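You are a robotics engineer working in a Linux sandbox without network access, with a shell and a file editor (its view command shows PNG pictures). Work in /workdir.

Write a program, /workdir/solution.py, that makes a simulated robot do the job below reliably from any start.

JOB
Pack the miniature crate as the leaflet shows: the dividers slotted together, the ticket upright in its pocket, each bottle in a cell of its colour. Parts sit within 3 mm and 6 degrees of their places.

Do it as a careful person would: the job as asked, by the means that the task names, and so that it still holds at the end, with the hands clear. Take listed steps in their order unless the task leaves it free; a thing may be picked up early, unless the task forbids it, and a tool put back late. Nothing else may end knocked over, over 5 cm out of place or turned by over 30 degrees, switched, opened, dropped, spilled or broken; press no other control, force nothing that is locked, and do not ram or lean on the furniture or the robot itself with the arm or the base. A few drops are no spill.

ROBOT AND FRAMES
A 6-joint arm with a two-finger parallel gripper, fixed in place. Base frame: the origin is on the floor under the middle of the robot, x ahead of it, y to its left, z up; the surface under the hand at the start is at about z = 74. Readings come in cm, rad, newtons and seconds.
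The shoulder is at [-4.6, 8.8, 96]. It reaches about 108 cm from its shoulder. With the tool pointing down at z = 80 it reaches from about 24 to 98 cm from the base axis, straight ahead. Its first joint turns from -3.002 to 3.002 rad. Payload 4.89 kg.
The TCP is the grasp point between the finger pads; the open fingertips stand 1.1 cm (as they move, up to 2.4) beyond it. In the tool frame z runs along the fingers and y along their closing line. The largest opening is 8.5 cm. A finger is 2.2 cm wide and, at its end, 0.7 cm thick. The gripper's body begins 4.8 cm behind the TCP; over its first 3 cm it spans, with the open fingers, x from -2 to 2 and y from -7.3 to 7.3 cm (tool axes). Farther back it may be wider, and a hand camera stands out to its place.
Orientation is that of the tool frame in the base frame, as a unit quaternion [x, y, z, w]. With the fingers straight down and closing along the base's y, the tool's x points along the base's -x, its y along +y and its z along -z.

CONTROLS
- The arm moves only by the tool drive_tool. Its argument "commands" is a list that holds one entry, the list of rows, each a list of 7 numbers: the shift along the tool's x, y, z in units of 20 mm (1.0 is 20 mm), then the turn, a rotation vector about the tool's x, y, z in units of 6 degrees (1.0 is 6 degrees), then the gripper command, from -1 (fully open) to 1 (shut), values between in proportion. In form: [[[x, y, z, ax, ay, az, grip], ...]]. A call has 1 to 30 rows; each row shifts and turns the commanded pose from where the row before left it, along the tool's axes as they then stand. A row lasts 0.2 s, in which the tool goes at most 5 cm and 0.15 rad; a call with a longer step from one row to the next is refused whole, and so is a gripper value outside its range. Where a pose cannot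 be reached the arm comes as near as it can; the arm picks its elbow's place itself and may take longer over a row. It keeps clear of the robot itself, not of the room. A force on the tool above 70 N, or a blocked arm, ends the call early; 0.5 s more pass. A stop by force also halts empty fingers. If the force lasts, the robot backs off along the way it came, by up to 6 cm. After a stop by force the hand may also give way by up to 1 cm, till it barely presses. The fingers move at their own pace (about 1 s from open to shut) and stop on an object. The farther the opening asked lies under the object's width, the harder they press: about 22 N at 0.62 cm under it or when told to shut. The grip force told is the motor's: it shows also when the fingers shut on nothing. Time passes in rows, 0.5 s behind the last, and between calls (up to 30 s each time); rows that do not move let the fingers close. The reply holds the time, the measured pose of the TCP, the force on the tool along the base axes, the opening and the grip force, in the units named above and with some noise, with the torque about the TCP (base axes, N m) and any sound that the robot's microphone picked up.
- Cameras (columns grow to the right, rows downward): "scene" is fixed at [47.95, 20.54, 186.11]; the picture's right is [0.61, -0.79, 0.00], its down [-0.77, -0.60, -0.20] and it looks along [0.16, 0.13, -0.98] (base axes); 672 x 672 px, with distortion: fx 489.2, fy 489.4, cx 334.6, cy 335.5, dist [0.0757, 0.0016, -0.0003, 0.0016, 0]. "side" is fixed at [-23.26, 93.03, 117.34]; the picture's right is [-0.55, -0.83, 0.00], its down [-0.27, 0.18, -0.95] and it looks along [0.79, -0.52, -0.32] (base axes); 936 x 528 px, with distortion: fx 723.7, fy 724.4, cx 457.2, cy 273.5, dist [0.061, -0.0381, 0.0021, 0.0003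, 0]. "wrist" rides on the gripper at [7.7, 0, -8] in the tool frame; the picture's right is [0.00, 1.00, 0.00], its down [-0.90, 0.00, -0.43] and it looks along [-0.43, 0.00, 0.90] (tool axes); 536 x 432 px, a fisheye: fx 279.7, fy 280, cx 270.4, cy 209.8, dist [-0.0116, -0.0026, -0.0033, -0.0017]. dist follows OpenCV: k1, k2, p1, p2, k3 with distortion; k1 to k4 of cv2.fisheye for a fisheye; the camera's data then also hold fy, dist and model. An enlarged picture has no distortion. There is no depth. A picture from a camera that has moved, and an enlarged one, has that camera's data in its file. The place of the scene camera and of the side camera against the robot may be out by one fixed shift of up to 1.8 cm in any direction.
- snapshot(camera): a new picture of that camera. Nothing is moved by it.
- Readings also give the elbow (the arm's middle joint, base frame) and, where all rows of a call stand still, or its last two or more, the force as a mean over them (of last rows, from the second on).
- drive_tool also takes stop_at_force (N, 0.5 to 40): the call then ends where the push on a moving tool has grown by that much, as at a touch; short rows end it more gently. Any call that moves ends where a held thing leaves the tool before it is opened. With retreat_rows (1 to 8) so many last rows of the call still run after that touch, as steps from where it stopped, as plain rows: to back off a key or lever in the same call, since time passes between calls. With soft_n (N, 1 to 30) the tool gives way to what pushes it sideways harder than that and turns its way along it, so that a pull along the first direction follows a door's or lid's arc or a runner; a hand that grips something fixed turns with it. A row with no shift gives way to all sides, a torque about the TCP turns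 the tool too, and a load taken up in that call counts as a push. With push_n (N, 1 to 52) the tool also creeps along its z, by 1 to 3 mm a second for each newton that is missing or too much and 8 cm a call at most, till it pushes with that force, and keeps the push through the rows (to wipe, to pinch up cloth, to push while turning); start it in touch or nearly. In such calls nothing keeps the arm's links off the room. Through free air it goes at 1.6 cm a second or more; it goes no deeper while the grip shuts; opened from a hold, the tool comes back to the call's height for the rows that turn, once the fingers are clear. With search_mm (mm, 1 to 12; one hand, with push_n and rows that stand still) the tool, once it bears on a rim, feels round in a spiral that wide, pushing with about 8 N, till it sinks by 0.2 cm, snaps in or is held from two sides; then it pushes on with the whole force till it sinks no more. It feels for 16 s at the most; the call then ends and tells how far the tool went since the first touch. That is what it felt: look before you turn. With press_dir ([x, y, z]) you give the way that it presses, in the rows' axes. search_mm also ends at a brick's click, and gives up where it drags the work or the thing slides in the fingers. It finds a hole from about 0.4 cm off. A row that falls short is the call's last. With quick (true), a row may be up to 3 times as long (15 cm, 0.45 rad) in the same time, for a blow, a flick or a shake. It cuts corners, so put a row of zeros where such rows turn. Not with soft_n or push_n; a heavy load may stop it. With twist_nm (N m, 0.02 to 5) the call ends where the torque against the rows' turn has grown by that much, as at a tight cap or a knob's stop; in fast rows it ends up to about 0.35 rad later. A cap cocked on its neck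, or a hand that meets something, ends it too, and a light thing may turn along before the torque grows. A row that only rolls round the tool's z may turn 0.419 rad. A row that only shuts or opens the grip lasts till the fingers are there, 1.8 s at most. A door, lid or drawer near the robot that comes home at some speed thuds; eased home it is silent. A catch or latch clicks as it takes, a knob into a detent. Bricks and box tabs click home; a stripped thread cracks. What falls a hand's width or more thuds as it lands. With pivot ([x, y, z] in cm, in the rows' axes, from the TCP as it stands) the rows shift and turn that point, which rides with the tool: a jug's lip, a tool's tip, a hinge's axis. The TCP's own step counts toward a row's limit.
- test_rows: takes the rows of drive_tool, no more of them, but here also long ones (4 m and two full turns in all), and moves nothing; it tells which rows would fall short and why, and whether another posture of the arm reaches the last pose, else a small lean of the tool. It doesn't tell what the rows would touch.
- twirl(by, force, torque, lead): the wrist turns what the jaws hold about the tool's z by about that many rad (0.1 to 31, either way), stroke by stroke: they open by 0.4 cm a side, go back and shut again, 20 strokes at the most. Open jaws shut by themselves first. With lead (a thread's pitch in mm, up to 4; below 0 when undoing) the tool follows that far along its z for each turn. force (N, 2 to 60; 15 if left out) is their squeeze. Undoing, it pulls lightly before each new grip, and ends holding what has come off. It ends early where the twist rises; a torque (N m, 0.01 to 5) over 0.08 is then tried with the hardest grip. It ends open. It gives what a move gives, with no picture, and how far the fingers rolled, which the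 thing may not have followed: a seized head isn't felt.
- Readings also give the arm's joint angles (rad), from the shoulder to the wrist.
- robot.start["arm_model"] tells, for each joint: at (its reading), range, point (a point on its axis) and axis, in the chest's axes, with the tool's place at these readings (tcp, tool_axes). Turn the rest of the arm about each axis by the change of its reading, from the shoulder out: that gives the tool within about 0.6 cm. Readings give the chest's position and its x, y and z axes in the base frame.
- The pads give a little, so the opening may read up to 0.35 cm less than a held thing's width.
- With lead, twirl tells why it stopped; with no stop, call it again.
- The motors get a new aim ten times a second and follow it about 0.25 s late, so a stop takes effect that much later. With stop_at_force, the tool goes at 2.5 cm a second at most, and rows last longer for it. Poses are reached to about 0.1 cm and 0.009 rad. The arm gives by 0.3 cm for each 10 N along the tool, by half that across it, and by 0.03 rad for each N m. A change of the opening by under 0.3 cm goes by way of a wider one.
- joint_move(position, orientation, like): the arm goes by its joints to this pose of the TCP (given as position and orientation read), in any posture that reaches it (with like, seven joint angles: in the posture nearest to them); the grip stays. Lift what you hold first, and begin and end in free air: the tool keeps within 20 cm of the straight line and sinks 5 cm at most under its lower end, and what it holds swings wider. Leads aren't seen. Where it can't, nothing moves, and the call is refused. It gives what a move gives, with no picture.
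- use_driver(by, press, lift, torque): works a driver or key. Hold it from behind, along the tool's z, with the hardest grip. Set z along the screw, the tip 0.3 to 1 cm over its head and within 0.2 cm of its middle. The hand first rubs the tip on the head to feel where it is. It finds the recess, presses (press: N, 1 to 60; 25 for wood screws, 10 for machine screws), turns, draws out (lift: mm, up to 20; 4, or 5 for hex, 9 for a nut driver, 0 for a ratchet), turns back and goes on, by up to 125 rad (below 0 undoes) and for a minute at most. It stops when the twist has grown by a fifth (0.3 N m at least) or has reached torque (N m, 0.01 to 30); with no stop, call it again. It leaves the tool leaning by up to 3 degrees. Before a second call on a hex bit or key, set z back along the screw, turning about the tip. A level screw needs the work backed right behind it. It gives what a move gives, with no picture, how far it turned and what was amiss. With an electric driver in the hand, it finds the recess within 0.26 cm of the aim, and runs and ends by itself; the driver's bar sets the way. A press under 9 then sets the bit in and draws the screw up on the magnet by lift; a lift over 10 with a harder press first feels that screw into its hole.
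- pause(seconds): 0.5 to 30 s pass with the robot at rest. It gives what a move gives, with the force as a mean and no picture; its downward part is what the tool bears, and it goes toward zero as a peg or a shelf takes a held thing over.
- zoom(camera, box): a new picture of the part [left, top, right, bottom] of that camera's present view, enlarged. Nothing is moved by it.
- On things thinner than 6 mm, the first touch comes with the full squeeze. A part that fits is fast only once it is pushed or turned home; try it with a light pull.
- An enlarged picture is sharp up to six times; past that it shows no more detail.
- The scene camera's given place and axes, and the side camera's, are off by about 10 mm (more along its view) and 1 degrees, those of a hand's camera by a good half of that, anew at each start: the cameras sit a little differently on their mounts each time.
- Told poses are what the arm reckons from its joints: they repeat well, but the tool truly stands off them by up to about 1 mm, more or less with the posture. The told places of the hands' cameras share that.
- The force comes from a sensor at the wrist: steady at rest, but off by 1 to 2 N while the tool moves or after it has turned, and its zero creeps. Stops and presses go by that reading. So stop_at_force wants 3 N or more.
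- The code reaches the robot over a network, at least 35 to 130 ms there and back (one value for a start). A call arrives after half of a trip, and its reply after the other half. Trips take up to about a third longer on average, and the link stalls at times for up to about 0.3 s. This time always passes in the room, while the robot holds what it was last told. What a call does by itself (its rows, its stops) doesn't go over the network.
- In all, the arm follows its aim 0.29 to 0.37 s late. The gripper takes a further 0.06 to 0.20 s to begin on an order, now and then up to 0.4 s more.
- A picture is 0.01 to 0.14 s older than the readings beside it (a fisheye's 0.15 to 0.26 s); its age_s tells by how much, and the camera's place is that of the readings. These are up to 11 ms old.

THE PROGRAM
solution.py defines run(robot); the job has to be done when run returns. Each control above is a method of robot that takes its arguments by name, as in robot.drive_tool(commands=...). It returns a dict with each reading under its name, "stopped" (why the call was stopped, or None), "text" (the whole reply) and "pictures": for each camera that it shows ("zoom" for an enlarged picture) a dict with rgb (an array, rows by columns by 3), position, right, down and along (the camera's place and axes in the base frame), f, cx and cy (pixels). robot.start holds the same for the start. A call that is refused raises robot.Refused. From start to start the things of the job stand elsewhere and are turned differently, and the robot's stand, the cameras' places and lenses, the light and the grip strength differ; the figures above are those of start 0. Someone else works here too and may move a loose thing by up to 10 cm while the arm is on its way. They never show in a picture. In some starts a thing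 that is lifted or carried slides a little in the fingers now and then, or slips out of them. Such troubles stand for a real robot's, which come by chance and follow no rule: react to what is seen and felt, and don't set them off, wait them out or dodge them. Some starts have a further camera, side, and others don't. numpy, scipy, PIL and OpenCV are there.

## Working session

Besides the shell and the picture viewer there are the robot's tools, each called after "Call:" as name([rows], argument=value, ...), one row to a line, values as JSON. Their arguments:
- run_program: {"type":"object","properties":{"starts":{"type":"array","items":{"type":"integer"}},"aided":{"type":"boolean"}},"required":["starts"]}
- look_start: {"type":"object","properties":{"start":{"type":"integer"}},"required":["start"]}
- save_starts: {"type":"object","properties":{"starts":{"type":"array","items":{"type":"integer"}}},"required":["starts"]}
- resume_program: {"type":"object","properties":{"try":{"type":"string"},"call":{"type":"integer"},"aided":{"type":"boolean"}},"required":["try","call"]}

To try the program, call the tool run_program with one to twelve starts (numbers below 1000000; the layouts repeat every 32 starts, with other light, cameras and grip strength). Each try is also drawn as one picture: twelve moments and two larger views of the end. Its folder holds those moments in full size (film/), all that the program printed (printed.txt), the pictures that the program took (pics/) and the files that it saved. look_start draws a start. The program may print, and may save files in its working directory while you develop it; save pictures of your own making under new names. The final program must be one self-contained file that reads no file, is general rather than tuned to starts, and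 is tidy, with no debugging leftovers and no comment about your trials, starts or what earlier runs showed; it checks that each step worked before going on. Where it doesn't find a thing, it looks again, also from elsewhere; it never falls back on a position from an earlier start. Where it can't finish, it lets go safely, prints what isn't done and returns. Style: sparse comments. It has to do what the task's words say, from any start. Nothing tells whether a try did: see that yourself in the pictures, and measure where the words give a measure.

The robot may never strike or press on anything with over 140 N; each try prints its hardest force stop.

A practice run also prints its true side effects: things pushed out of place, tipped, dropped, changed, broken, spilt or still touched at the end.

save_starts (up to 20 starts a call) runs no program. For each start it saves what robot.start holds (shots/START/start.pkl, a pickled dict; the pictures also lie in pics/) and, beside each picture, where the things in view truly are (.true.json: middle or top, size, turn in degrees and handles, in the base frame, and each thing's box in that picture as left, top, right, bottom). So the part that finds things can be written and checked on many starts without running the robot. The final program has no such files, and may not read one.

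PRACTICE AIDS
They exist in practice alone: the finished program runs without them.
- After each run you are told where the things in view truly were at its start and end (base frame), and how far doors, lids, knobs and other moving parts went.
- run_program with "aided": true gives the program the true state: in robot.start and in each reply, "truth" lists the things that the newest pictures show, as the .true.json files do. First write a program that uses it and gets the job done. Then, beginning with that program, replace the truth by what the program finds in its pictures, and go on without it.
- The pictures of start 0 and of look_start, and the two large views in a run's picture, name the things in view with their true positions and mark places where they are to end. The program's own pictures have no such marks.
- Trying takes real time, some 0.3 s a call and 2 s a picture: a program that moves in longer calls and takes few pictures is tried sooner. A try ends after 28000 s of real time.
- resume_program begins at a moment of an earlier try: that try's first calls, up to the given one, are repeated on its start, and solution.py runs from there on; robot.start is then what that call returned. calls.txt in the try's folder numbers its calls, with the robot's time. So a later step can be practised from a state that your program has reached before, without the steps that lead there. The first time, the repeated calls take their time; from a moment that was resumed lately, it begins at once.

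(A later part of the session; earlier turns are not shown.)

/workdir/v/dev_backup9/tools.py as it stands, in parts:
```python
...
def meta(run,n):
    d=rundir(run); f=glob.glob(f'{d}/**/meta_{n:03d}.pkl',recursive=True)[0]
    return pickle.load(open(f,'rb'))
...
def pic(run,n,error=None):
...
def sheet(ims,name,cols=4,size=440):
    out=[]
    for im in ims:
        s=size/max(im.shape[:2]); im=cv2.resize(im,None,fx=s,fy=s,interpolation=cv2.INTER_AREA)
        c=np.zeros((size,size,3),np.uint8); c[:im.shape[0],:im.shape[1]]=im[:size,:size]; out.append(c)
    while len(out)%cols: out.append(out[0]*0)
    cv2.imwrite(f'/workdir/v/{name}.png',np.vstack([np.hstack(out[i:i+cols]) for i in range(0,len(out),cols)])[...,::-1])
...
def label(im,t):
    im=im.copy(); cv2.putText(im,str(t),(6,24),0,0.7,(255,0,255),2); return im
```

Call:
run_program(starts=[134,135,136,137,138,139,140,141], aided=true)

```text
start 134: the program ran to its end; ended at 1163 s after 575 calls; force stops 0; side effects: none; picture: runs/041_start134/film.png
truly, at the start (base frame, cm): long divider middle [38.2, 80.1, 77.6], turned -27.0 degrees; long divider middle [40.0, 83.7, 77.6], turned -27.0 degrees; short divider middle [32.8, 69.4, 77.6], turned -27.0 degrees; short divider middle [34.6, 72.9, 77.6], turned -27.0 degrees; short divider middle [36.4, 76.5, 77.6], turned -27.0 degrees; batch ticket middle [31.1, 65.9, 77.9], turned -27.0 degrees; round red miniature middle [83.7, 45.9, 78.9], turned -117.0 degrees; round blue miniature middle [76.1, 35.0, 78.9], turned -1.0 degrees; round white miniature middle [80.6, 40.0, 78.9], turned -13.0 degrees; round red miniature middle [71.6, 54.9, 78.9], turned 11.0 degrees; round blue miniature middle [44.6, 40.2, 78.9], turned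 -161.0 degrees; round white miniature middle [71.1, 25.3, 78.9], turned -67.0 degrees; round red miniature middle [68.4, 31.2, 78.9], turned -133.0 degrees; round blue miniature middle [67.0, 49.6, 78.9], turned -93.0 degrees; round white miniature middle [53.5, 37.8, 78.9], turned 125.0 degrees; round red miniature middle [46.8, 33.4, 78.9], turned 73.0 degrees
truly, at the end (base frame, cm): long divider middle [49.8, 54.0, 77.4], turned -45.0 degrees; long divider middle [52.7, 56.9, 77.4], turned -45.0 degrees; short divider middle [48.4, 58.3, 77.4], turned -135.0 degrees; short divider middle [54.2, 52.5, 77.4], turned -135.0 degrees; short divider middle [51.3, 55.5, 77.4], turned -135.0 degrees; batch ticket middle [46.4, 50.5, 78.7], turned -45.0 degrees; round red miniature middle [46.9, 54.0, 79.3], turned -108.0 degrees; round blue miniature middle [49.9, 51.0, 79.3], turned -16.0 degrees; round white miniature middle [55.5, 56.8, 79.3], turned 2.0 degrees; round red miniature middle [49.9, 62.7, 79.3], turned 26.0 degrees; round blue miniature middle [46.8, 59.8, 79.3], turned -69.0 degrees; round white miniature middle [49.8, 56.8, 79.3], turned 8.0 degrees; round red miniature middle [52.8, 53.9, 79.3], turned -103.0 degrees; round blue miniature middle [55.7, 51.1, 79.3], turned -77.0 degrees; round white miniature middle [52.8, 48.2, 79.3], turned 75.0 degrees; round red miniature middle [58.6, 54.0, 79.3], turned 88.0 degrees
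INJECT short divider 0.54 0 call 91
Trying again: injected.
INJECT short divider 0.04 0 call 257
Trying again: injected.
INJECT white bottle 1.0 0.0 call 388
Trying again: injected.
INJECT blue bottle 1.0 0.35 call 437
Trying again: injected.
Trying again: the white bottle is not where it was.
Trying again: the white bottle is not where it was.
The crate is packed.

start 135: the program ran to its end; ended at 1175 s after 627 calls; force stops 0; side effects: none; picture: runs/041_start135/film.png
truly, at the start (base frame, cm): long divider middle [30.2, 66.6, 77.6], turned -48.0 degrees; long divider middle [33.2, 69.3, 77.6], turned -48.0 degrees; short divider middle [21.2, 58.6, 77.6], turned -48.0 degrees; short divider middle [24.2, 61.3, 77.6], turned -48.0 degrees; short divider middle [27.2, 64.0, 77.6], turned -48.0 degrees; batch ticket middle [18.3, 56.1, 77.9], turned -48.0 degrees; round red miniature middle [61.3, 37.1, 78.9], turned -168.0 degrees; round blue miniature middle [73.9, 40.4, 78.9], turned 42.0 degrees; round white miniature middle [53.6, 23.9, 78.9], turned -155.0 degrees; round red miniature middle [50.7, 57.1, 78.9], turned 47.0 degrees; round blue miniature middle [51.4, 17.2, 78.9], turned -175.0 degrees; round white miniature middle [55.0, 33.0, 78.9], turned -125.0 degrees; round red miniature middle [88.9, 42.0, 78.9], turned -22.0 degrees; round blue miniature middle [74.8, 22.8, 78.9], turned -46.0 degrees; round white miniature middle [59.2, 51.1, 78.9], turned 40.0 degrees; round red miniature middle [36.9, 34.5, 78.9], turned -41.0 degrees
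truly, at the end (base frame, cm): long divider middle [42.7, 47.1, 77.4], turned -45.0 degrees; long divider middle [45.6, 50.1, 77.4], turned -45.0 degrees; short divider middle [41.3, 51.5, 77.4], turned -135.0 degrees; short divider middle [47.1, 45.7, 77.4], turned -135.0 degrees; short divider middle [44.2, 48.6, 77.4], turned -135.0 degrees; batch ticket middle [39.3, 43.7, 78.7], turned -46.0 degrees; round red miniature middle [45.8, 49.7, 83.1], turned -146.0 degrees; round blue miniature middle [45.6, 53.1, 79.3], turned 123.0 degrees; round white miniature middle [53.6, 23.9, 78.9], turned -155.0 degrees; round red miniature middle [42.7, 55.9, 79.3], turned 47.0 degrees; round blue miniature middle [39.9, 52.9, 79.3], turned -175.0 degrees; round white miniature middle [42.8, 50.1, 79.3], turned -65.0 degrees; round red miniature middle [88.8, 41.5, 78.9], turned -18.0 degrees; round blue miniature middle [74.8, 22.8, 78.9], turned -46.0 degrees; round white miniature middle [48.6, 50.0, 79.3], turned 55.0 degrees; round red miniature middle [51.4, 47.1, 79.3], turned -41.0 degrees
INJECT short divider 0 0 call 102
Trying again: injected.
INJECT ticket 0 0 call 244
Trying again: injected.
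INJECT blue bottle 0.81 0.35 call 339
Trying again: injected.
Trying again: the white bottle is not where it was.
INJECT red bottle 0.93 0.35 call 430
Trying again: injected.
Trying again: the arm fell short.
Trying again: the arm fell short.
Trying again: the arm fell short.
Trying again: the arm fell short.
Trying again: the arm fell short.
Trying again: the arm fell short.
Trying again: the arm fell short.
Trying again: the arm fell short.
Trying again: the arm fell short.
Stopped: too many attempts went wrong.
Not in place: the bottle in row 2, place 3, the bottle in row 2, place 4, the bottle in row 3, place 1, the bottle in row 3, place 2, the bottle in row 3, place 3, the bottle in row 3, place 4.

start 136: the program ran to its end; ended at 138 s after 62 calls; force stops 0; side effects: none; picture: runs/041_start136/film.png
truly, at the start (base frame, cm): long divider middle [28.5, 83.2, 77.6], turned -21.0 degrees; long divider middle [30.0, 86.9, 77.6], turned -21.0 degrees; short divider middle [24.2, 72.0, 77.6], turned -21.0 degrees; short divider middle [25.6, 75.7, 77.6], turned -21.0 degrees; short divider middle [27.1, 79.5, 77.6], turned -21.0 degrees; batch ticket middle [22.8, 68.4, 77.9], turned -21.0 degrees; round red miniature middle [68.2, 24.6, 78.9], turned 72.0 degrees; round blue miniature middle [73.5, 38.4, 78.9], turned 109.0 degrees; round white miniature middle [55.2, 40.3, 78.9], turned 0.0 degrees; round red miniature middle [43.2, 69.7, 78.9], turned -134.0 degrees; round blue miniature middle [42.7, 32.8, 78.9], turned -23.0 degrees; round white miniature middle [74.8, 50.8, 78.9], turned -9.0 degrees; round red miniature middle [61.3, 36.5, 78.9], turned -148.0 degrees; round blue miniature middle [46.4, 62.8, 78.9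], turned 140.0 degrees; round white miniature middle [52.0, 48.4, 78.9], turned -18.0 degrees; round red miniature middle [67.2, 41.4, 78.9], turned -22.0 degrees
truly, at the end (base frame, cm): long divider middle [34.7, 78.0, 77.0], turned 71.0 degrees; long divider middle [31.4, 79.8, 79.9], turned 69.0 degrees; short divider middle [24.2, 72.0, 77.6], turned -21.0 degrees; short divider middle [25.7, 75.7, 77.6], turned -21.0 degrees; short divider middle [27.1, 79.5, 77.6], turned -21.0 degrees; batch ticket middle [22.8, 68.1, 77.9], turned -21.0 degrees; round red miniature middle [68.2, 24.6, 78.9], turned 72.0 degrees; round blue miniature middle [73.5, 38.4, 78.9], turned 109.0 degrees; round white miniature middle [55.2, 40.3, 78.9], turned 0.0 degrees; round red miniature middle [43.2, 69.7, 78.9], turned -134.0 degrees; round blue miniature middle [42.7, 32.8, 78.9], turned -23.0 degrees; round white miniature middle [74.8, 50.8, 78.9], turned -9.0 degrees; round red miniature middle [61.3, 36.5, 78.9], turned -148.0 degrees; round blue miniature middle [46.4, 62.8, 78.9], turned 140.0 degrees; round white miniature middle [52.0, 48.4, 78.9], turned -18.0 degrees; round red miniature middle [67.2, 41.4, 78.9], turned -22.0 degrees
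INJECT long divider 0 0 call 30
Trying again: injected.
Stopped: the long divider is out of reach.
Not in place: the long divider, the long divider, the short divider, the short divider, the short divider, the ticket, the bottle in row 1, place 1, the bottle in row 1, place 2, the bottle in row 1, place 3, the bottle in row 1, place 4, the bottle in row 2, place 1, the bottle in row 2, place 2, the bottle in row 2, place 3, the bottle in row 2, place 4, the bottle in row 3, place 1, the bottle in row 3, place 2, the bottle in row 3, place 3, the bottle in row 3, place 4.

start 137: the program ran to its end; ended at 793 s after 423 calls; force stops 0; side effects: none; picture: runs/041_start137/film.png
truly, at the start (base frame, cm): long divider middle [27.0, 69.6, 77.6], turned -25.0 degrees; long divider middle [28.7, 73.3, 77.6], turned -25.0 degrees; short divider middle [21.9, 58.8, 77.6], turned -25.0 degrees; short divider middle [23.6, 62.4, 77.6], turned -25.0 degrees; short divider middle [25.3, 66.0, 77.6], turned -25.0 degrees; batch ticket middle [20.3, 55.3, 77.9], turned -25.0 degrees; round red miniature middle [84.6, 26.5, 78.9], turned 122.0 degrees; round blue miniature middle [63.5, 62.6, 78.9], turned 91.0 degrees; round white miniature middle [58.7, 57.6, 78.9], turned 100.0 degrees; round red miniature middle [36.5, 46.4, 78.9], turned 61.0 degrees; round blue miniature middle [68.8, 38.7, 78.9], turned 144.0 degrees; round white miniature middle [61.7, 18.1, 78.9], turned 109.0 degrees; round red miniature middle [45.0, 30.2, 78.9], turned 79.0 degrees; round blue miniature middle [73.0, 33.4, 78.9], turned 164.0 degrees; round white miniature middle [55.1, 63.9, 78.9], turned 113.0 degrees; round red miniature middle [75.0, 45.5,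 78.9], turned 147.0 degrees
truly, at the end (base frame, cm): long divider middle [46.2, 50.5, 77.4], turned -45.0 degrees; long divider middle [49.1, 53.4, 77.4], turned -45.0 degrees; short divider middle [44.8, 54.8, 77.4], turned -135.0 degrees; short divider middle [50.6, 49.1, 77.4], turned -135.0 degrees; short divider middle [47.7, 52.0, 77.4], turned 45.0 degrees; batch ticket middle [42.8, 46.9, 78.7], turned 135.0 degrees; round red miniature middle [84.6, 26.5, 78.9], turned 122.0 degrees; round blue miniature middle [49.2, 56.3, 79.3], turned -123.0 degrees; round white miniature middle [52.1, 53.4, 79.3], turned 100.0 degrees; round red miniature middle [46.3, 59.3, 79.3], turned 61.0 degrees; round blue miniature middle [43.4, 56.3, 79.3], turned -171.0 degrees; round white miniature middle [61.7, 18.1, 78.9], turned 109.0 degrees; round red miniature middle [55.0, 50.5, 79.3], turned 94.0 degrees; round blue miniature middle [73.0, 33.4, 78.9], turned 164.0 degrees; round white miniature middle [37.3, 41.5, 78.9], turned 101.0 degrees; round red miniature middle [75.0, 45.5, 78.9], turned 147.0 degrees
INJECT long divider 0 0 call 38
Trying again: injected.
INJECT ticket 0.03 0 call 211
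Trying again: injected.
INJECT blue bottle 0.93 0.35 call 296
Trying again: injected.
Trying again: the arm fell short.
Trying again: the arm fell short.
Trying again: the arm fell short.
Trying again: the arm fell short.
Trying again: the arm fell short.
Trying again: the arm fell short.
Trying again: the arm fell short.
Trying again: the arm fell short.
Trying again: the arm fell short.
Trying again: the arm fell short.
Stopped: too many attempts went wrong.
Trying again: the arm fell short.
Trying again: the arm fell short.
Trying again: the arm fell short.
Trying again: the arm fell short.
Trying again: the arm fell short.
Not in place: the bottle in row 2, place 2, the bottle in row 2, place 3, the bottle in row 2, place 4, the bottle in row 3, place 1, the bottle in row 3, place 2, the bottle in row 3, place 3, the bottle in row 3, place 4.

start 138: the program ran to its end; ended at 447 s after 204 calls; force stops 0; side effects: none; picture: runs/041_start138/film.png
truly, at the start (base frame, cm): long divider middle [38.9, 79.6, 77.6], turned -40.0 degrees; long divider middle [41.5, 82.6, 77.6], turned -40.0 degrees; short divider middle [31.2, 70.4, 77.6], turned -40.0 degrees; short divider middle [33.8, 73.5, 77.6], turned -40.0 degrees; short divider middle [36.4, 76.5, 77.6], turned -40.0 degrees; batch ticket middle [28.6, 67.5, 77.9], turned -40.0 degrees; round red miniature middle [87.9, 30.2, 78.9], turned 49.0 degrees; round blue miniature middle [84.4, 39.8, 78.9], turned 54.0 degrees; round white miniature middle [68.5, 44.3, 78.9], turned 26.0 degrees; round red miniature middle [42.7, 47.5, 78.9], turned 73.0 degrees; round blue miniature middle [71.7, 49.4, 78.9], turned 142.0 degrees; round white miniature middle [78.7, 42.6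, 78.9], turned 7.0 degrees; round red miniature middle [70.0, 35.2, 78.9], turned 115.0 degrees; round blue miniature middle [80.4, 21.5, 78.9], turned -12.0 degrees; round white miniature middle [71.0, 59.4, 78.9], turned -176.0 degrees; round red miniature middle [62.2, 66.0, 78.9], turned 88.0 degrees
truly, at the end (base frame, cm): long divider middle [51.6, 53.3, 77.3], turned 133.0 degrees; long divider middle [52.8, 56.9, 77.4], turned -45.0 degrees; short divider middle [31.7, 71.1, 77.6], turned -40.0 degrees; short divider middle [34.3, 74.2, 77.6], turned -40.0 degrees; short divider middle [36.9, 77.2, 77.6], turned -40.0 degrees; batch ticket middle [29.2, 68.2, 77.9], turned -40.0 degrees; round red miniature middle [87.9, 30.2, 78.9], turned 49.0 degrees; round blue miniature middle [84.4, 39.8, 78.9], turned 54.0 degrees; round white miniature middle [68.5, 44.3, 78.9], turned 26.0 degrees; round red miniature middle [42.7, 47.5, 78.9], turned 73.0 degrees; round blue miniature middle [71.7, 49.4, 78.9], turned 142.0 degrees; round white miniature middle [78.7, 42.6, 78.9], turned 7.0 degrees; round red miniature middle [70.0, 35.2, 78.9], turned 115.0 degrees; round blue miniature middle [80.4, 21.5, 78.9], turned -12.0 degrees; round white miniature middle [71.0, 59.4, 78.9], turned -176.0 degrees; round red miniature middle [62.2, 66.0, 78.9], turned 88.0 degrees
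INJECT long divider 0 0 call 66
Trying again: injected.
Trying again: it slipped out of the fingers.
Trying again: the fingers missed the fallen long divider.
Trying again: the fingers missed the fallen long divider.
Trying again: the fallen long divider cannot be taken.
Trying again: the fallen long divider cannot be taken.
Trying again: the fallen long divider cannot be taken.
Trying again: the fallen long divider cannot be taken.
Trying again: the fallen long divider cannot be taken.
Trying again: the fallen long divider cannot be taken.
Stopped: too many attempts went wrong.
Not in place: the long divider, the short divider, the short divider, the short divider, the ticket, the bottle in row 1, place 1, the bottle in row 1, place 2, the bottle in row 1, place 3, the bottle in row 1, place 4, the bottle in row 2, place 1, the bottle in row 2, place 2, the bottle in row 2, place 3, the bottle in row 2, place 4, the bottle in row 3, place 1, the bottle in row 3, place 2, the bottle in row 3, place 3, the bottle in row 3, place 4.

start 139: the program ran to its end; ended at 829 s after 453 calls; force stops 0; side effects: none; picture: runs/041_start139/film.png
truly, at the start (base frame, cm): long divider middle [25.5, 75.7, 77.6], turned -35.0 degrees; long divider middle [27.8, 78.9, 77.6], turned -35.0 degrees; short divider middle [18.6, 65.8, 77.6], turned -35.0 degrees; short divider middle [20.9, 69.1, 77.6], turned -35.0 degrees; short divider middle [23.2, 72.4, 77.6], turned -35.0 degrees; batch ticket middle [16.4, 62.7, 77.9], turned -35.0 degrees; round red miniature middle [62.2, 19.5, 78.9], turned -17.0 degrees; round blue miniature middle [71.4, 22.1, 78.9], turned 15.0 degrees; round white miniature middle [94.3, 52.5, 78.9], turned 84.0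 degrees; round red miniature middle [51.1, 73.3, 78.9], turned -116.0 degrees; round blue miniature middle [55.4, 38.4, 78.9], turned 8.0 degrees; round white miniature middle [80.8, 35.3, 78.9], turned 104.0 degrees; round red miniature middle [56.6, 68.6, 78.9], turned 122.0 degrees; round blue miniature middle [69.1, 35.1, 78.9], turned 153.0 degrees; round white miniature middle [70.8, 54.4, 78.9], turned 68.0 degrees; round red miniature middle [37.9, 38.8, 78.9], turned -108.0 degrees
truly, at the end (base frame, cm): long divider middle [46.3, 57.5, 77.4], turned -45.0 degrees; long divider middle [49.2, 60.5, 77.4], turned -45.0 degrees; short divider middle [44.8, 61.9, 77.4], turned -135.0 degrees; short divider middle [50.7, 56.0, 77.4], turned -135.0 degrees; short divider middle [47.7, 59.0, 77.4], turned -135.0 degrees; batch ticket middle [42.9, 54.1, 78.7], turned -44.0 degrees; round red miniature middle [49.3, 57.4, 79.3], turned 28.0 degrees; round blue miniature middle [46.3, 54.5, 79.3], turned 60.0 degrees; round white miniature middle [49.3, 51.7, 79.3], turned 131.0 degrees; round red miniature middle [46.4, 66.1, 79.3], turned -116.0 degrees; round blue miniature middle [49.3, 63.3, 79.3], turned 84.0 degrees; round white miniature middle [40.5, 60.3, 79.3], turned 119.0 degrees; round red miniature middle [43.4, 57.4, 79.3], turned 124.0 degrees; round blue miniature middle [43.5, 63.3, 79.3], turned 138.0 degrees; round white miniature middle [46.4, 60.4, 79.3], turned 98.0 degrees; round red miniature middle [55.1, 57.4, 79.3], turned -91.0 degrees
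INJECT long divider 0.29 0 call 37
Trying again: injected.
INJECT short divider 0 0 call 117
Trying again: injected.
INJECT red bottle 0.93 0.35 call 257
Trying again: injected.
INJECT red bottle 0.0 0.35 call 401
Trying again: injected.
The crate is packed.

start 140: the program ran to its end; ended at 1012 s after 527 calls; force stops 0; side effects: none; picture: runs/041_start140/film.png
truly, at the start (base frame, cm): long divider middle [35.9, 83.2, 77.6], turned -19.0 degrees; long divider middle [37.2, 86.9, 77.6], turned -19.0 degrees; short divider middle [32.0, 71.8, 77.6], turned -19.0 degrees; short divider middle [33.3, 75.6, 77.6], turned -19.0 degrees; short divider middle [34.6, 79.4, 77.6], turned -19.0 degrees; batch ticket middle [30.7, 68.1, 77.9], turned -19.0 degrees; round red miniature middle [59.3, 71.1, 78.9], turned -128.0 degrees; round blue miniature middle [83.0, 51.2, 78.9], turned 67.0 degrees; round white miniature middle [84.8, 28.7, 78.9], turned 8.0 degrees; round red miniature middle [53.6, 35.0, 78.9], turned 155.0 degrees; round blue miniature middle [34.1, 54.0, 78.9], turned 19.0 degrees; round white miniature middle [65.3, 49.6, 78.9], turned -38.0 degrees; round red miniature middle [77.8, 32.2, 78.9], turned 109.0 degrees; round blue miniature middle [72.9, 37.0, 78.9], turned 177.0 degrees; round white miniature middle [51.5, 72.5, 78.9], turned -151.0 degrees; round red miniature middle [87.1, 43.2, 78.9], turned 117.0 degrees
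truly, at the end (base frame, cm): long divider middle [46.3, 57.6, 77.4], turned -45.0 degrees; long divider middle [49.1, 60.6, 77.4], turned -45.0 degrees; short divider middle [44.8, 62.0, 77.4], turned -135.0 degrees; short divider middle [50.6, 56.2, 77.4], turned 45.0 degrees; short divider middle [47.7, 59.1, 77.4], turned -135.0 degrees; batch ticket middle [42.9, 54.2, 78.7], turned -45.0 degrees; round red miniature middle [46.4, 66.4, 79.3], turned -129.0 degrees; round blue miniature middle [44.9, 55.5, 84.0], turned 87.0 degrees; round white miniature middle [84.8, 28.7, 78.9], turned 8.0 degrees; round red miniature middle [55.1, 57.6, 79.3], turned 170.0 degrees; round blue miniature middle [49.3, 63.5, 79.3], turned 19.0 degrees; round white miniature middle [46.3, 60.5, 79.3], turned -8.0 degrees; round red miniature middle [49.3, 57.6, 79.3], turned 142.0 degrees; round blue miniature middle [52.2, 54.7, 79.3], turned -153.0 degrees; round white miniature middle [52.1, 60.5, 79.3], turned -151.0 degrees; round red miniature middle [43.2, 57.8, 79.4], turned 132.0 degrees
INJECT short divider 0.06 0 call 159
Trying again: injected.
INJECT ticket 0 0 call 252
Trying again: injected.
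INJECT blue bottle 0.93 0.0 call 475
Trying again: injected.
Stopped: no blue bottle was found.
Not in place: the bottle in row 3, place 3, the bottle in row 3, place 4.

start 141: the program ran to its end; ended at 825 s after 473 calls; force stops 0; side effects: none; picture: runs/041_start141/film.png
truly, at the start (base frame, cm): long divider middle [43.1, 76.8, 77.6], turned -55.0 degrees; long divider middle [46.4, 79.1, 77.6], turned -55.0 degrees; short divider middle [33.2, 70.0, 77.6], turned -55.0 degrees; short divider middle [36.5, 72.3, 77.6], turned -55.0 degrees; short divider middle [39.8, 74.5, 77.6], turned -55.0 degrees; batch ticket middle [30.0, 67.8, 77.9], turned -55.0 degrees; round red miniature middle [63.6, 26.4, 78.9], turned -47.0 degrees; round blue miniature middle [63.8, 61.4, 78.9], turned -23.0 degrees; round white miniature middle [63.9, 39.4, 78.9], turned -12.0 degrees; round red miniature middle [33.3, 38.3, 78.9], turned -21.0 degrees; round blue miniature middle [54.5, 65.0, 78.9], turned 135.0 degrees; round white miniature middle [92.0, 25.7, 78.9], turned -165.0 degrees; round red miniature middle [40.2, 41.3, 78.9], turned 164.0 degrees; round blue miniature middle [73.7, 10.7, 78.9], turned -135.0 degrees; round white miniature middle [74.6, 42.1, 78.9], turned 9.0 degrees; round red miniature middle [43.8, 24.9, 78.9], turned 159.0 degrees
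truly, at the end (base frame, cm): long divider middle [46.4, 50.6, 77.4], turned -45.0 degrees; long divider middle [49.3, 53.5, 77.4], turned -45.0 degrees; short divider middle [44.9, 55.0, 77.4], turned -135.0 degrees; short divider middle [50.7, 49.2, 77.4], turned -135.0 degrees; short divider middle [47.8, 52.1, 77.4], turned -135.0 degrees; batch ticket middle [43.0, 47.1, 78.7], turned -45.0 degrees; round red miniature middle [49.2, 50.7, 79.3], turned -16.0 degrees; round blue miniature middle [43.6, 56.5, 79.3], turned -53.0 degrees; round white miniature middle [46.4, 53.4, 79.3], turned 18.0 degrees; round red miniature middle [46.4, 59.3, 79.3], turned -20.0 degrees; round blue miniature middle [49.2, 56.3, 79.3], turned 135.0 degrees; round white miniature middle [49.2, 44.9, 79.3], turned -146.0 degrees; round red miniature middle [43.6, 50.6, 79.3], turned 134.0 degrees; round blue miniature middle [46.4, 47.7, 79.3], turned -90.0 degrees; round white miniature middle [40.6, 53.6, 79.3], turned 138.0 degrees; round red miniature middle [55.1, 50.7, 79.3], turned 174.0 degrees
INJECT long divider 0 0 call 44
Trying again: injected.
INJECT short divider 0 0 call 116
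Trying again: injected.
Trying again: it slipped out of the fingers.
INJECT white bottle 1.0 0.35 call 370
Trying again: injected.
Trying again: the fingers missed the white bottle.
Trying again: the white bottle is not where it was.
The crate is packed.
```

```bash
cd /workdir/runs; for s in 135 137; do echo "=== $s"; f=041_start$s/log.txt; n=$(grep -n "MISHAP the arm fell short" $f | head -1 | cut -d: -f1); sed -n "$((n-32)),$((n+22))p" $f | cut -c1-235; done
```

```text
=== 135
move [ 14.3   69.22 106.  ] miss [ 0.02 -0.02 -0.1 ] [-0.001 -0.001  0.001] F [ 0.2  0.2 -0.4  1.  10.   1. ] w 8.51 0.0 t 829.5   
  pic 105 scene survey call 453
bottles seen 4 known 5 packed 6
  pic 106 wrist survey call 454
bottles seen 0 known 5 packed 6
route 0 3.0
move [ -1.25  55.25 106.  ] miss [ 0.03 -0.1   0.05] [-0.     0.003  0.003] F [ 0.5  0.4 -0.7 -8.  14.  -1. ] w 8.51 0.2 t 832.7   
  pic 107 scene survey call 456
bottles seen 4 known 5 packed 6
  pic 108 wrist survey call 457
bottles seen 0 known 5 packed 6
route 0 3.0
move [88.97 41.88 89.81] miss [0.01 0.28 0.15] [-0.006  0.001 -0.002] F [ 1.1 -0.2 -1.2  7.  13.  -3. ] w 6.01 0.1 t 839.2   
  pic 109 wrist bottle hover call 459
bottles seen 1 known 5 packed 6
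fit [0.15 0.01 0.   0.   0.   0.  ] 0.82 moved [-0.4  0.1  0. ]
    truth round red miniature [88.9, 42.0, 78.9] off [0.09 0.04 0.  ] yaw -22.0 tilt 0
move [88.62 41.97 87.67] miss [0.09 0.17 0.07] [ 0.002  0.007 -0.002] F [ 1.6 -0.1 -1.2  2.  22.  -5. ] w 3.6 0.1 t 840.5   
move [88.62 41.97 84.07] miss [-0.04 -0.03 -0.  ] [ 0.    -0.006 -0.002] F [-0.1 -0.3 -0.3  4.   0.   3. ] w 3.6 0.0 t 842.8  6 
fingers 0 -> 1.91 39.4 F [-0.  -0.3  0.2  3.   3.   3. ] t 844.3   HELD round red miniature [-0.37 -0.07  5.18] tilt 1 z [74.0, 83.8]
route 0 3.0
move [45.41 46.83 96.89] miss [ 0.04 -0.19  0.01] [ 0.002 -0.002 -0.006] F [-0.3 -0.1 -0.8  0.   0.   1. ] w 1.91 40.2 t 849.8    HELD round red miniature [-0.34 -0.06  5.2 ] tilt 0 z [86.8, 96.7]
move [45.41 46.83 92.48] miss [ 0.07 -0.39  0.81] [-0.028  0.006 -0.008] F [ -1.  -10.7  17.6 -94.  -11.   -1. ] w 1.95 40.2 t 851.9    HELD round red miniature [-0.51  0.08  5.17] tilt 4 z [83.1, 93.2]
move [45.41 46.83 89.08] miss [ 0.15 -0.39  4.2 ] [-0.035  0.008 -0.01 ] F [  0.1  -2.3   1.5 -20.    7.   -2. ] w 1.95 39.8 t 853.1 stopped in row 3: the force on the tool changed by as much as was aske 5  HELD round red miniature [-0
gap 8.808054784646416
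move [45.63 46.61 92.48] miss [ 0.1  -0.33  0.44] [-0.049  0.008 -0.011] F [ -1.3  -7.6  12.8 -72.   11.   -1. ] w 1.95 39.6 t 854.4    HELD round red miniature [-0.56  0.11  5.1 ] tilt 6 z [82.7, 92.9]
move [45.63 46.61 89.08] miss [ 0.12 -0.35  3.82] [-0.055  0.01  -0.012] F [  0.2  -3.6   2.1 -36.   -7.   -2. ] w 1.95 39.9 t 855.6 stopped in row 3: the force on the tool changed by as much as was aske 5  HELD round red miniature [-0
gap 8.43755586073138
move [45.2  47.04 92.48] miss [ 0.16 -0.33  0.48] [-0.07   0.02  -0.009] F [   2.5  -13.7   12.3 -126.   -23.    -5. ] w 1.95 39.4 t 856.9    HELD round red miniature [-0.54  0.14  5.06] tilt 7 z [82.8, 92.9]
move [45.2  47.04 89.08] miss [ 0.2  -0.35  3.93] [-0.076  0.016 -0.009] F [ -0.5  -2.5   2.6 -18.   -4.   -1. ] w 1.95 39.6 t 858.0 stopped in row 3: the force on the tool changed by as much as was aske 5  HELD round red miniature [-0
gap 8.562566650617043
move [45.63 47.04 92.48] miss [ 0.11 -0.33  0.37] [-0.09   0.018 -0.01 ] F [ -1.9  -7.2  12.3 -69.    6.    3. ] w 1.95 39.9 t 859.3    HELD round red miniature [-0.61  0.14  5.05] tilt 8 z [82.6, 92.9]
MISHAP the arm fell short call 470
move [45.74 46.71 96.99] miss [-0.11  0.18 -0.51] [0.02  0.    0.002] F [-0.4  0.3 -1.1 -5.  -8.  -4. ] w 1.91 40.1 t 861.0    HELD round red miniature [-0.61  0.12  5.07] tilt 7 z [86.3, 96.5]
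route 0 3.0
move [88.57 41.94 96.97] miss [ 0.01  0.04 -0.19] [0.01  0.001 0.004] F [-0.6 -0.1 -0.3 -2.  -9.  -2. ] w 1.91 39.7 t 865.4    HELD round red miniature [-0.65  0.11  5.16] tilt 1 z [86.7, 96.6]
move [88.57 41.94 87.08] miss [ 0.03  0.11 -0.06] [ 0.008  0.006 -0.001] F [ 0.1  0.2  0.1 -1.   2.   0. ] w 1.91 39.9 t 867.9    HELD round red miniature [-0.62  0.08  5.08] tilt 4 z [76.8, 86.9]
move [88.57 41.94 82.88] miss [-0.03  0.15  1.26] [ 0.004  0.006 -0.002] F [-0.3  0.2  0.2 -2.  -6.  -1. ] w 1.91 39.7 t 872.1 stopped in row 18: the force on the tool changed by as much as was ask 5  HELD round red miniature [-0.66  0
fingers 2.81 -> 2.81 0.0 F [-0.2  0.1 -0.3  0.   2.   0. ] t 873.4  
move [88.58 41.96 88.14] miss [-0.05  0.1  -0.03] [ 0.002 -0.006 -0.002] F [ 0.1 -0.2 -0.4  1.   2.   0. ] w 2.81 0.0 t 875.1   
route 0 3.0
move [88.62 41.97 89.81] miss [-0.06  0.1  -0.07] [ 0.003  0.    -0.006] F [-0.1  0.2 -0.3 -6.  -2.  -3. ] w 6.01 0.1 t 876.4   
  pic 110 wrist bottle hover call 478
bottles seen 1 known 5 packed 6
fit [0.14 0.01 0.   0.   0.   0.  ] 0.89 moved [-0.8 -0.1  0. ]
    truth round red miniature [88.1, 41.9, 78.9] off [0.09 0.02 0.  ] yaw -17.0 tilt 0
move [87.81 41.88 87.67] miss [ 0.01  0.03 -0.  ] [ 0.002 -0.004  0.002] F [ 0.2  0.  -0.3 -2.   3.   0. ] w 3.6 0.0 t 877.7   
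move [87.81 41.88 84.07] miss [-0.01  0.03  0.02] [ 0.002 -0.004  0.002] F [-0.3  0.1  0.2 -2.  -4.   1. ] w 3.6 0.0 t 880.0  6 
fingers 0 -> 1.88 39.8 F [-0.2 -0.   0.2  1.  -5.   1. ] t 881.5   HELD round red miniature [-0.42  0.02  5.19] tilt 0 z [74.0, 83.8]
route 0 3.0
move [45.45 46.89 96.9 ] miss [0.03 0.   0.11] [ 0.     0.002 -0.   ] F [-0.1 -0.4 -0.9  6.   0.   1. ] w 1.88 39.6 t 887.0    HELD round red miniature [-0.41  0.    5.2 ] tilt 0 z [86.9, 96.7]
move [45.45 46.89 92.5 ] miss [ 0.13 -0.34  0.88] [-0.034  0.006 -0.002] F [  -1.4  -12.5   20.4 -113.     1.    -2. ] w 1.91 39.8 t 889.1    HELD round red miniature [-0.43  0.08  5.18] tilt 3 z [83.2, 93.2]
move [45.45 46.89 89.1 ] miss [ 0.19 -0.29  4.24] [-0.04   0.006 -0.005] F [ -0.9  -2.7   1.7 -17.    1.    2. ] w 1.91 39.6 t 890.3 stopped in row 3: the force on the tool changed by as much as was aske 5  HELD round red miniature [-0
gap 8.850927770715998
move [45.66 46.67 92.5 ] miss [ 0.21 -0.28  0.39] [-0.054  0.018 -0.004] F [  1.   -7.7  10.5 -55.  -12.    0. ] w 1.91 40.1 t 891.6    HELD round red miniature [-0.48  0.12  5.19] tilt 5 z [82.7, 92.8]
=== 137
move [59.96 67.59 76.79] miss [ 0.02  0.02 -0.01] [-0.005 -0.001  0.001] F [ -0.4   1.4   0.4 -19.   -8.    3. ] w 5.2 0.1 t 722.0  6 
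fingers 0 -> 3.4 37.8 F [ -0.3   1.2   0.4 -16.   -5.    3. ] t 723.4   HELD round white miniature [-0.21 -0.03  1.07] tilt 90 z [73.3, 78.1]
move [59.96 67.59 89.67] miss [ 0.   -0.03 -0.01] [-0.002 -0.002  0.004] F [ 0.  -0.3 -1.2  4.   1.  -2. ] w 3.4 37.6 t 726.3    HELD round white miniature [-0.19 -0.01  1.05] tilt 89 z [86.1, 91.1]
  pic 71 scene bottle hover call 387
route 0 2.93
move [46.81 18.61 89.97] miss [ 0.05 -0.05 -0.06] [ 0.004 -0.     0.003] F [ 1.8 -1.9 -1.2 29.  25.  -6. ] w 3.4 37.7 t 731.5    HELD round white miniature [-0.21 -0.05  0.99] tilt 90 z [86.4, 91.3]
move [46.81 18.61 79.79] miss [0.06 0.02 0.  ] [-0.004 -0.002 -0.007] F [ 1.3 -1.8 -0.9 28.  20.  -3. ] w 3.4 37.7 t 734.0    HELD round white miniature [-0.16 -0.07  1.08] tilt 90 z [76.3, 81.2]
move [46.81 18.61 75.59] miss [0.07 0.03 1.17] [-0.003 -0.001 -0.001] F [ 0.4 -0.1  0.   4.   2.  -2. ] w 3.4 37.8 t 738.3 stopped in row 19: the force on the tool changed by as much as was ask 5  HELD round white miniature [-0.15 -0.0
fingers 4.8 -> 4.81 0.0 F [ 0.  -0.5 -0.3  8.  -5.   0. ] t 739.5  
move [47.1  19.61 80.63] miss [0.03 0.   0.04] [ 0.    -0.001 -0.001] F [ 0.   0.3 -1.  -7.   0.  -1. ] w 4.81 0.0 t 741.2   
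route 0 3.0
move [44.36 24.03 89.38] miss [ 0.12  0.05 -0.03] [-0.001 -0.002 -0.001] F [ 0.2 -0.8 -0.6  8.  -4.   2. ] w 8.48 0.0 t 744.4   
  pic 72 wrist bottle hover call 394
bottles seen 1 known 8 packed 5
fit [ 0.   -0.76 -0.06 -0.09  0.    0.  ] 0.68 moved [ 0.1 -0.   0. ]
    truth round white miniature [46.9, 18.5, 75.7] off [-0.08 -0.07 -0.05] yaw 165.0 tilt 90
NOTE stand up 45.0 5.2 roll 0.0
route 0 3.0
move [47.14 19.19 86.84] miss [-0.07 -0.04  0.03] [-0.    -0.    -0.005] F [  0.2   1.4  -2.3 -36.    5.    0. ] w 8.48 0.0 t 747.1   
move [47.14 19.19 80.29] miss [-0.01  0.03  0.02] [-0.    -0.    -0.005] F [  0.3   0.4  -2.  -22.    3.   -3. ] w 5.2 0.0 t 749.0   
move [47.14 19.19 76.69] miss [ 0.02  0.05 -0.01] [-0.003  0.004  0.008] F [ 0.4  0.9  0.1 -9.   3.  -1. ] w 5.2 0.0 t 751.3  6 
fingers 0 -> 3.44 38.2 F [  0.5   0.9   0.3 -10.    5.   -2. ] t 752.9   HELD round white miniature [-0.17 -0.04  1.23] tilt 90 z [73.3, 78.1]
move [47.14 19.19 89.51] miss [-0.02 -0.01 -0.06] [-0.     0.004  0.008] F [  1.    0.4  -0.9  -6.    9.  -10. ] w 3.44 38.0 t 755.8    HELD round white miniature [-0.1   0.01  1.24] tilt 90 z [86.1, 90.9]
  pic 73 scene bottle hover call 400
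route 0 3.0
move [36.52 40.72 94.03] miss [-0.04  0.04  0.05] [ 0.    -0.     0.001] F [ -3.1  -1.8   4.5 -30.   16.   -6. ] w 3.44 37.7 t 759.7    HELD round white miniature [-0.13 -0.06  1.23] tilt 0 z [88.4, 98.2]
move [36.52 40.72 82.6 ] miss [0.   0.07 0.06] [ 0.    -0.005  0.002] F [ -3.2  -1.1   4.8 -42.   20.  -11. ] w 3.44 38.2 t 762.4    HELD round white miniature [-0.16  0.02  1.23] tilt 0 z [77.0, 86.8]
move [36.52 40.72 78.4 ] miss [0.02 0.11 1.25] [ 0.001 -0.007  0.002] F [ 0.   0.3  0.5 -3.   0.  -1. ] w 3.44 37.6 t 766.6 stopped in row 18: the force on the tool changed by as much as was ask 5  HELD round white miniature [-0.18 -0.
fingers 4.84 -> 4.84 0.1 F [ 0.2  0.3 -0.1 -2.   3.   1. ] t 767.9  
move [34.54 38.74 82.49] miss [ 0.37  0.37 -0.52] [ 0.013  0.078 -0.004] F [-0.8 -0.7  0.1  2.  -2.  -2. ] w 4.84 0.0 t 769.6   out of reach, approached as far as the arm can: row 5 (row 5: the arm would meet the robot's body; short by
route 0 3.0
move [37.18 41.39 90.13] miss [-2.05 -1.99 -5.55] [-0.066 -1.208  0.037] F [-0.8 -0.4 -0.2  3.  -3.  -4. ] w 6.05 0.1 t 770.8   out of reach, approached as far as the arm can: row 2 (row 2: joint 4 at its end (1 is at the shoulder); sh
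MISHAP the arm fell short call 406
move [35.13 39.4  95.5 ] miss [  0.05   0.07 -10.37] [ 0.04   0.346 -0.037] F [-0.9 -0.1  0.3 -7.   0.  -6. ] w 6.05 0.1 t 771.9   out of reach, approached as far as the arm can: row 2 (row 2: joint 4 at its end (1 is at the shoulder);
MISHAP the arm fell short call 407
move [35.18 39.47 95.27] miss [ 0.06  0.08 -9.65] [ 0.041  0.342 -0.034] F [-1.  -0.3  0.2 -2.  -1.  -4. ] w 6.05 0.0 t 773.1   out of reach, approached as far as the arm can: row 2 (row 2: joint 4 at its end (1 is at the shoulder); sh
MISHAP the arm fell short call 408
move [35.24 39.55 95.38] miss [ 0.04  0.08 -9.14] [ 0.036  0.303 -0.032] F [-0.6 -0.1  0.4 -4.   3.  -3. ] w 6.05 0.0 t 774.2   out of reach, approached as far as the arm can: row 2 (row 2: joint 4 at its end (1 is at the shoulder); sh
MISHAP the arm fell short call 409
move [35.28 39.63 95.48] miss [ 0.06  0.07 -8.72] [ 0.035  0.307 -0.033] F [-0.9 -0.1  0.4 -6.   3.  -8. ] w 6.05 0.0 t 775.3   out of reach, approached as far as the arm can: row 2 (row 2: joint 4 at its end (1 is at the shoulder); sh
MISHAP the arm fell short call 410
move [35.34 39.7  95.25] miss [ 0.09  0.14 -7.8 ] [ 0.031  0.26  -0.029] F [-0.8 -0.4  0.4 -4.   4.  -7. ] w 6.05 0.1 t 776.5   out of reach, approached as far as the arm can: row 2 (row 2: joint 4 at its end (1 is at the shoulder); sh
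MISHAP the arm fell short call 411
move [35.43 39.84 95.37] miss [ 0.07  0.02 -7.37] [ 0.031  0.265 -0.027] F [-0.5  0.   0.5 -8.   6.  -5. ] w 6.05 0.1 t 777.6   out of reach, approached as far as the arm can: row 2 (row 2: joint 4 at its end (1 is at the shoulder); sh
MISHAP the arm fell short call 412
move [35.5  39.86 95.16] miss [ 0.05  0.15 -6.49] [ 0.025  0.226 -0.024] F [-0.9 -0.6  0.6 -6.   3.  -3. ] w 6.05 0.2 t 778.7   out of reach, approached as far as the arm can: row 2 (row 2: joint 4 at its end (1 is at the shoulder); sh
MISHAP the arm fell short call 413
move [35.55 40.01 95.25] miss [ 0.04  0.09 -6.08] [ 0.027  0.223 -0.022] F [-1.2 -0.3  0.3 -5.   1.  -9. ] w 6.05 0.1 t 779.9   out of reach, approached as far as the arm can: row 2 (row 2: joint 4 at its end (1 is at the shoulder); sh
MISHAP the arm fell short call 414
move [35.59 40.1  95.04] miss [ 0.08  0.09 -5.17] [ 0.021  0.182 -0.022] F [ -1.2   0.    0.8 -12.    8.  -12. ] w 6.05 0.1 t 781.0   out of reach, approached as far as the arm can: row 2 (row 2: joint 4 at its end (1 is at the shoulde
MISHAP the arm fell short call 415
Traceback (most recent call last):
  File "solution.py", line 1949, in run
    step()
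    ~~~~^^
```

```bash
cd /workdir/runs; grep -E "^(NOTE|MISHAP)" 041_start136/log.txt 041_start138/log.txt | cut -c1-160; tail -45 041_start136/log.txt | cut -c1-220; echo; grep -nE "^(NOTE|MISHAP)" 041_start140/log.txt | tail -5
```

```text
041_start136/log.txt:NOTE INJECT long divider 0 0 call 30
041_start136/log.txt:MISHAP injected call 31
041_start136/log.txt:NOTE found long divider [-0.   8.6  2.3] slope -0.0 roll -0.0
041_start136/log.txt:NOTE pinch; ledge [4.  4.  6.8] [-21.2  13.2   6.8]
041_start136/log.txt:NOTE found long divider [7.6 3.4 3. ] slope 90.0 roll -0.0
041_start138/log.txt:NOTE INJECT long divider 0 0 call 66
041_start138/log.txt:MISHAP injected call 67
041_start138/log.txt:NOTE found long divider [0.  9.  2.3] slope -1.0 roll -0.0
041_start138/log.txt:NOTE pinch; ledge [ 24.6 -10.    5.5] [-0.  -5.7  5.5]
041_start138/log.txt:MISHAP it slipped out of the fingers call 80
041_start138/log.txt:NOTE found long divider [0.2 8.6 2.3] slope -1.0 roll -0.0
041_start138/log.txt:NOTE shove on_face True [ 3.  -1.1  0. ]
041_start138/log.txt:NOTE found long divider [2.1 9.5 2.3] slope -1.0 roll -0.0
041_start138/log.txt:NOTE pinch; ledge [ 24.7 -10.4   5.5] [-0.  -5.7  5.5]
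041_start138/log.txt:NOTE found long divider [ 24.8 -10.6   5.6] slope -0.0 roll 0.0
041_start138/log.txt:NOTE hook
041_start138/log.txt:MISHAP the fingers missed the fallen long divider call 125
041_start138/log.txt:NOTE found long divider [25.9 -8.1  4. ] slope 13.0 roll 0.33
041_start138/log.txt:NOTE hook
041_start138/log.txt:MISHAP the fingers missed the fallen long divider call 142
041_start138/log.txt:NOTE found long divider [26.8 -6.8  3.3] slope 1.0 roll 0.33
041_start138/log.txt:MISHAP the fallen long divider cannot be taken call 152
041_start138/log.txt:NOTE found long divider [26.7 -6.8  3.3] slope 1.0 roll 0.33
041_start138/log.txt:MISHAP the fallen long divider cannot be taken call 162
041_start138/log.txt:NOTE found long divider [26.8 -6.8  3.3] slope 1.0 roll 0.33
041_start138/log.txt:MISHAP the fallen long divider cannot be taken call 172
041_start138/log.txt:NOTE found long divider [26.7 -6.4  3.3] slope 1.0 roll 0.33
041_start138/log.txt:MISHAP the fallen long divider cannot be taken call 182
041_start138/log.txt:NOTE found long divider [26.8 -6.9  3.3] slope 1.0 roll 0.33
041_start138/log.txt:MISHAP the fallen long divider cannot be taken call 192
041_start138/log.txt:NOTE found long divider [26.7 -6.7  3.3] slope 1.0 roll 0.33
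041_start138/log.txt:MISHAP the fallen long divider cannot be taken call 202
route 0 3.0
move [26.55 80.15 92.81] miss [-0.02 -0.04 -0.01] [ 0.002  0.002 -0.001] F [-0.1 -2.4 -2.  36.  -4.  10. ] w 8.48 0.1 t 112.9   
  pic 20 wrist fallen call 53
bottles seen 1 known 12 packed 0
route 0 3.0
move [31.21 74.76 92.81] miss [-0.01  0.02 -0.04] [-0.004  0.001  0.001] F [-0.1  0.8  0.5 -9.  -4.  -4. ] w 8.48 0.1 t 117.1   
  pic 21 wrist fallen call 55
bottles seen 0 known 12 packed 0
route 0 3.0
move [36.61 79.41 92.81] miss [0.01 0.03 0.  ] [0.002 0.002 0.001] F [ -0.5   1.9   1.3 -27.  -13.   -5. ] w 8.48 0.0 t 121.3   
  pic 22 wrist fallen call 57
bottles seen 1 known 12 packed 0
route 0 3.0
move [34.08 82.35 92.81] miss [ 0.02 -0.01  0.03] [-0.001 -0.    -0.004] F [-0.3 -1.4 -0.5 22.  -7.   3. ] w 8.48 0.1 t 126.2   
move [31.95 84.81 92.81] miss [ 0.   -0.01  0.07] [ 0.    -0.003 -0.002] F [-0.5 -5.9 -3.8 85.  -9.  18. ] w 8.48 0.0 t 130.7   
  pic 23 wrist fallen call 60
bottles seen 0 known 12 packed 0
rack refit [0.04 0.01 0.   0.   0.   0.  ] 0.69
supports [np.float64(0.71)]
find_plate 21.0 [34.59, 78.0, 76.97, 1.25, 0.03, 0.11] [-0.05 -0.12  0.02 -0.1  -0.03 -0.01] 0.71 337
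ways ['1.00 0.82', '-1.00 1.03']
NOTE found long divider [7.6 3.4 3. ] slope 90.0 roll -0.0
    truth long divider [34.7, 78.0, 77.0] off [0.01 0.08 0.02] yaw 71.0 tilt 0
rack refit [-0. -0.  0.  0.  0.  0.] 0.76
Traceback (most recent call last):
  File "solution.py", line 1949, in run
    step()
    ~~~~^^
  File "solution.py", line 1910, in pack
    self.insist(self.fit_plate, part)
    ~~~~~~~~~~~^^^^^^^^^^^^^^^^^^^^^^
  File "solution.py", line 1880, in insist
    return step(*things)
  File "solution.py", line 1697, in fit_plate
    seat = self.pick_plate(part)
  File "solution.py", line 1573, in pick_plate
    grip, tilted, seat = self.plan_plate(part)
                         ~~~~~~~~~~~~~~~^^^^^^
  File "solution.py", line 1529, in plan_plate
    raise Trouble(f"the {part.name} is out of reach")
<run_path>.Trouble: the long divider is out of reach

move [31.95 84.8  92.86] miss [ 0.   -0.    0.01] [ 0.    -0.002 -0.001] F [ -0.5  -5.8  -3.7  84.  -12.   18. ] w 8.48 0.1 t 134.2   
route 0 3.0
move [ 19.19  48.22 109.54] miss [ 0.02 -0.06 -0.14] [ 0.     0.002 -0.   ] F [ -0.4  -2.8  -2.   35.  -10.    4. ] w 8.48 0.0 t 138.3   

608:NOTE hook
621:NOTE regrip 0.28
872:NOTE INJECT blue bottle 0.93 0.0 call 475
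874:MISHAP injected call 476
880:NOTE strays 0 0
```

```bash
cd /workdir/dev; python3 - <<'EOF'
from tools import *
ims=[]
for n in (16,17,18,19,20,21,22,23):
    v=pic((41,136),n); ims.append(label(v.rgb,f'136 {n} {v.meta["tag"]}'))
sheet(ims,'a',cols=4,size=440)
EOF
n=$(grep -n "NOTE pinch" /workdir/runs/041_start136/log.txt | cut -d: -f1); sed -n "$((n-8)),$((n+16))p" /workdir/runs/041_start136/log.txt | cut -c1-250
```

```text
hook plan rise 38.0 x 0 lean 0 depth 2.1 opening 3.2
hook plan rise 30.0 x 0 lean 0.3 depth 2.1 opening 2.6
hook plan rise 38.0 x 0 lean 0 depth 2.1 opening 3.2
hook plan rise 30.0 x 0 lean 0.3 depth 2.1 opening 2.6
hook plan rise 52.0 x 0 lean 0 depth 2.1 opening 4.5
hook plan rise 52.0 x -7.2 lean 0 depth 2.1 opening 4.5
hook plan rise 38.0 x 7.2 lean 0 depth 2.1 opening 3.2
hook plan rise 30.0 x 0 lean 0 depth 2.1 opening 2.6
NOTE pinch; ledge [4.  4.  6.8] [-21.2  13.2   6.8]
route 0 3.0
move [29.14 86.22 86.85] miss [ 0.04 -0.06  0.02] [ 0.    -0.001  0.   ] F [  0.3  -4.6  -3.8  56.  -11.   34. ] w 8.52 0.0 t 82.7   
move [29.14 86.22 79.49] miss [-0.02  0.07  0.  ] [-0.001  0.     0.002] F [ 0.7 -4.8 -3.6 61.  -4.  35. ] w 6.92 0.1 t 85.4   
move [29.14 86.22 77.69] miss [-0.    0.01  0.35] [ 0.001 -0.     0.002] F [  0.1   0.1   5.7 -18.   10.   -1. ] w 6.99 1.9 t 88.7  6 
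fingers 5.3 -> 6.28 18.3 F [ -1.   -0.1   8.5 -23.   12.   -5. ] t 94.4   HELD long divider [0.03 0.16 2.03] tilt 90 z [76.2, 76.5]
move [29.14 86.22 78.69] miss [ 0.02 -0.03 -0.01] [ 0.003 -0.001  0.001] F [ 0.1  0.3 -0.7 -4.  -3.  -2. ] w 6.28 18.3 t 95.7    HELD long divider [-0.04  0.15  1.98] tilt 90 z [76.6, 77.0]
route 0 3.0
move [31.31 79.22 89.5 ] miss [0.02 0.07 0.12] [ 0.003  0.001 -0.002] F [ -1.    2.9   1.7 -48.  -10.  -18. ] w 6.28 17.7 t 100.4    HELD long divider [-0.    0.17  2.01] tilt 90 z [87.5, 87.9]
move [31.31 79.22 85.67] miss [-0.   -0.01 -0.02] [-0.002 -0.     0.002] F [ -0.9   2.7   1.8 -47.   -8.  -17. ] w 6.28 17.0 t 102.1    HELD long divider [0.02 0.14 2.03] tilt 90 z [83.6, 83.9]
move [31.31 79.22 81.47] miss [0.02 0.02 1.16] [-0.002 -0.     0.002] F [ 0.2 -0.2  0.2  3.  -3.   0. ] w 6.28 17.7 t 106.6 stopped in row 19: the force on the tool changed by as much as was ask 5  HELD long divider [0.05 0.15 2.01] tilt 90 z [80.5, 
fingers 6.9 -> 6.88 0.1 F [ 0.  -0.2 -0.3  3.  -2.   0. ] t 107.7  
move [31.31 79.22 86.63] miss [-0.02 -0.02 -0.01] [-0.002 -0.     0.002] F [ 0.1 -0.1 -0.4  5.  -1.  -1. ] w 6.88 0.1 t 109.4   
route 0 3.0
move [26.55 80.15 92.81] miss [-0.02 -0.04 -0.01] [ 0.002  0.002 -0.001] F [-0.1 -2.4 -2.  36.  -4.  10. ] w 8.48 0.1 t 112.9   
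  pic 20 wrist fallen call 53
bottles seen 1 known 12 packed 0
```

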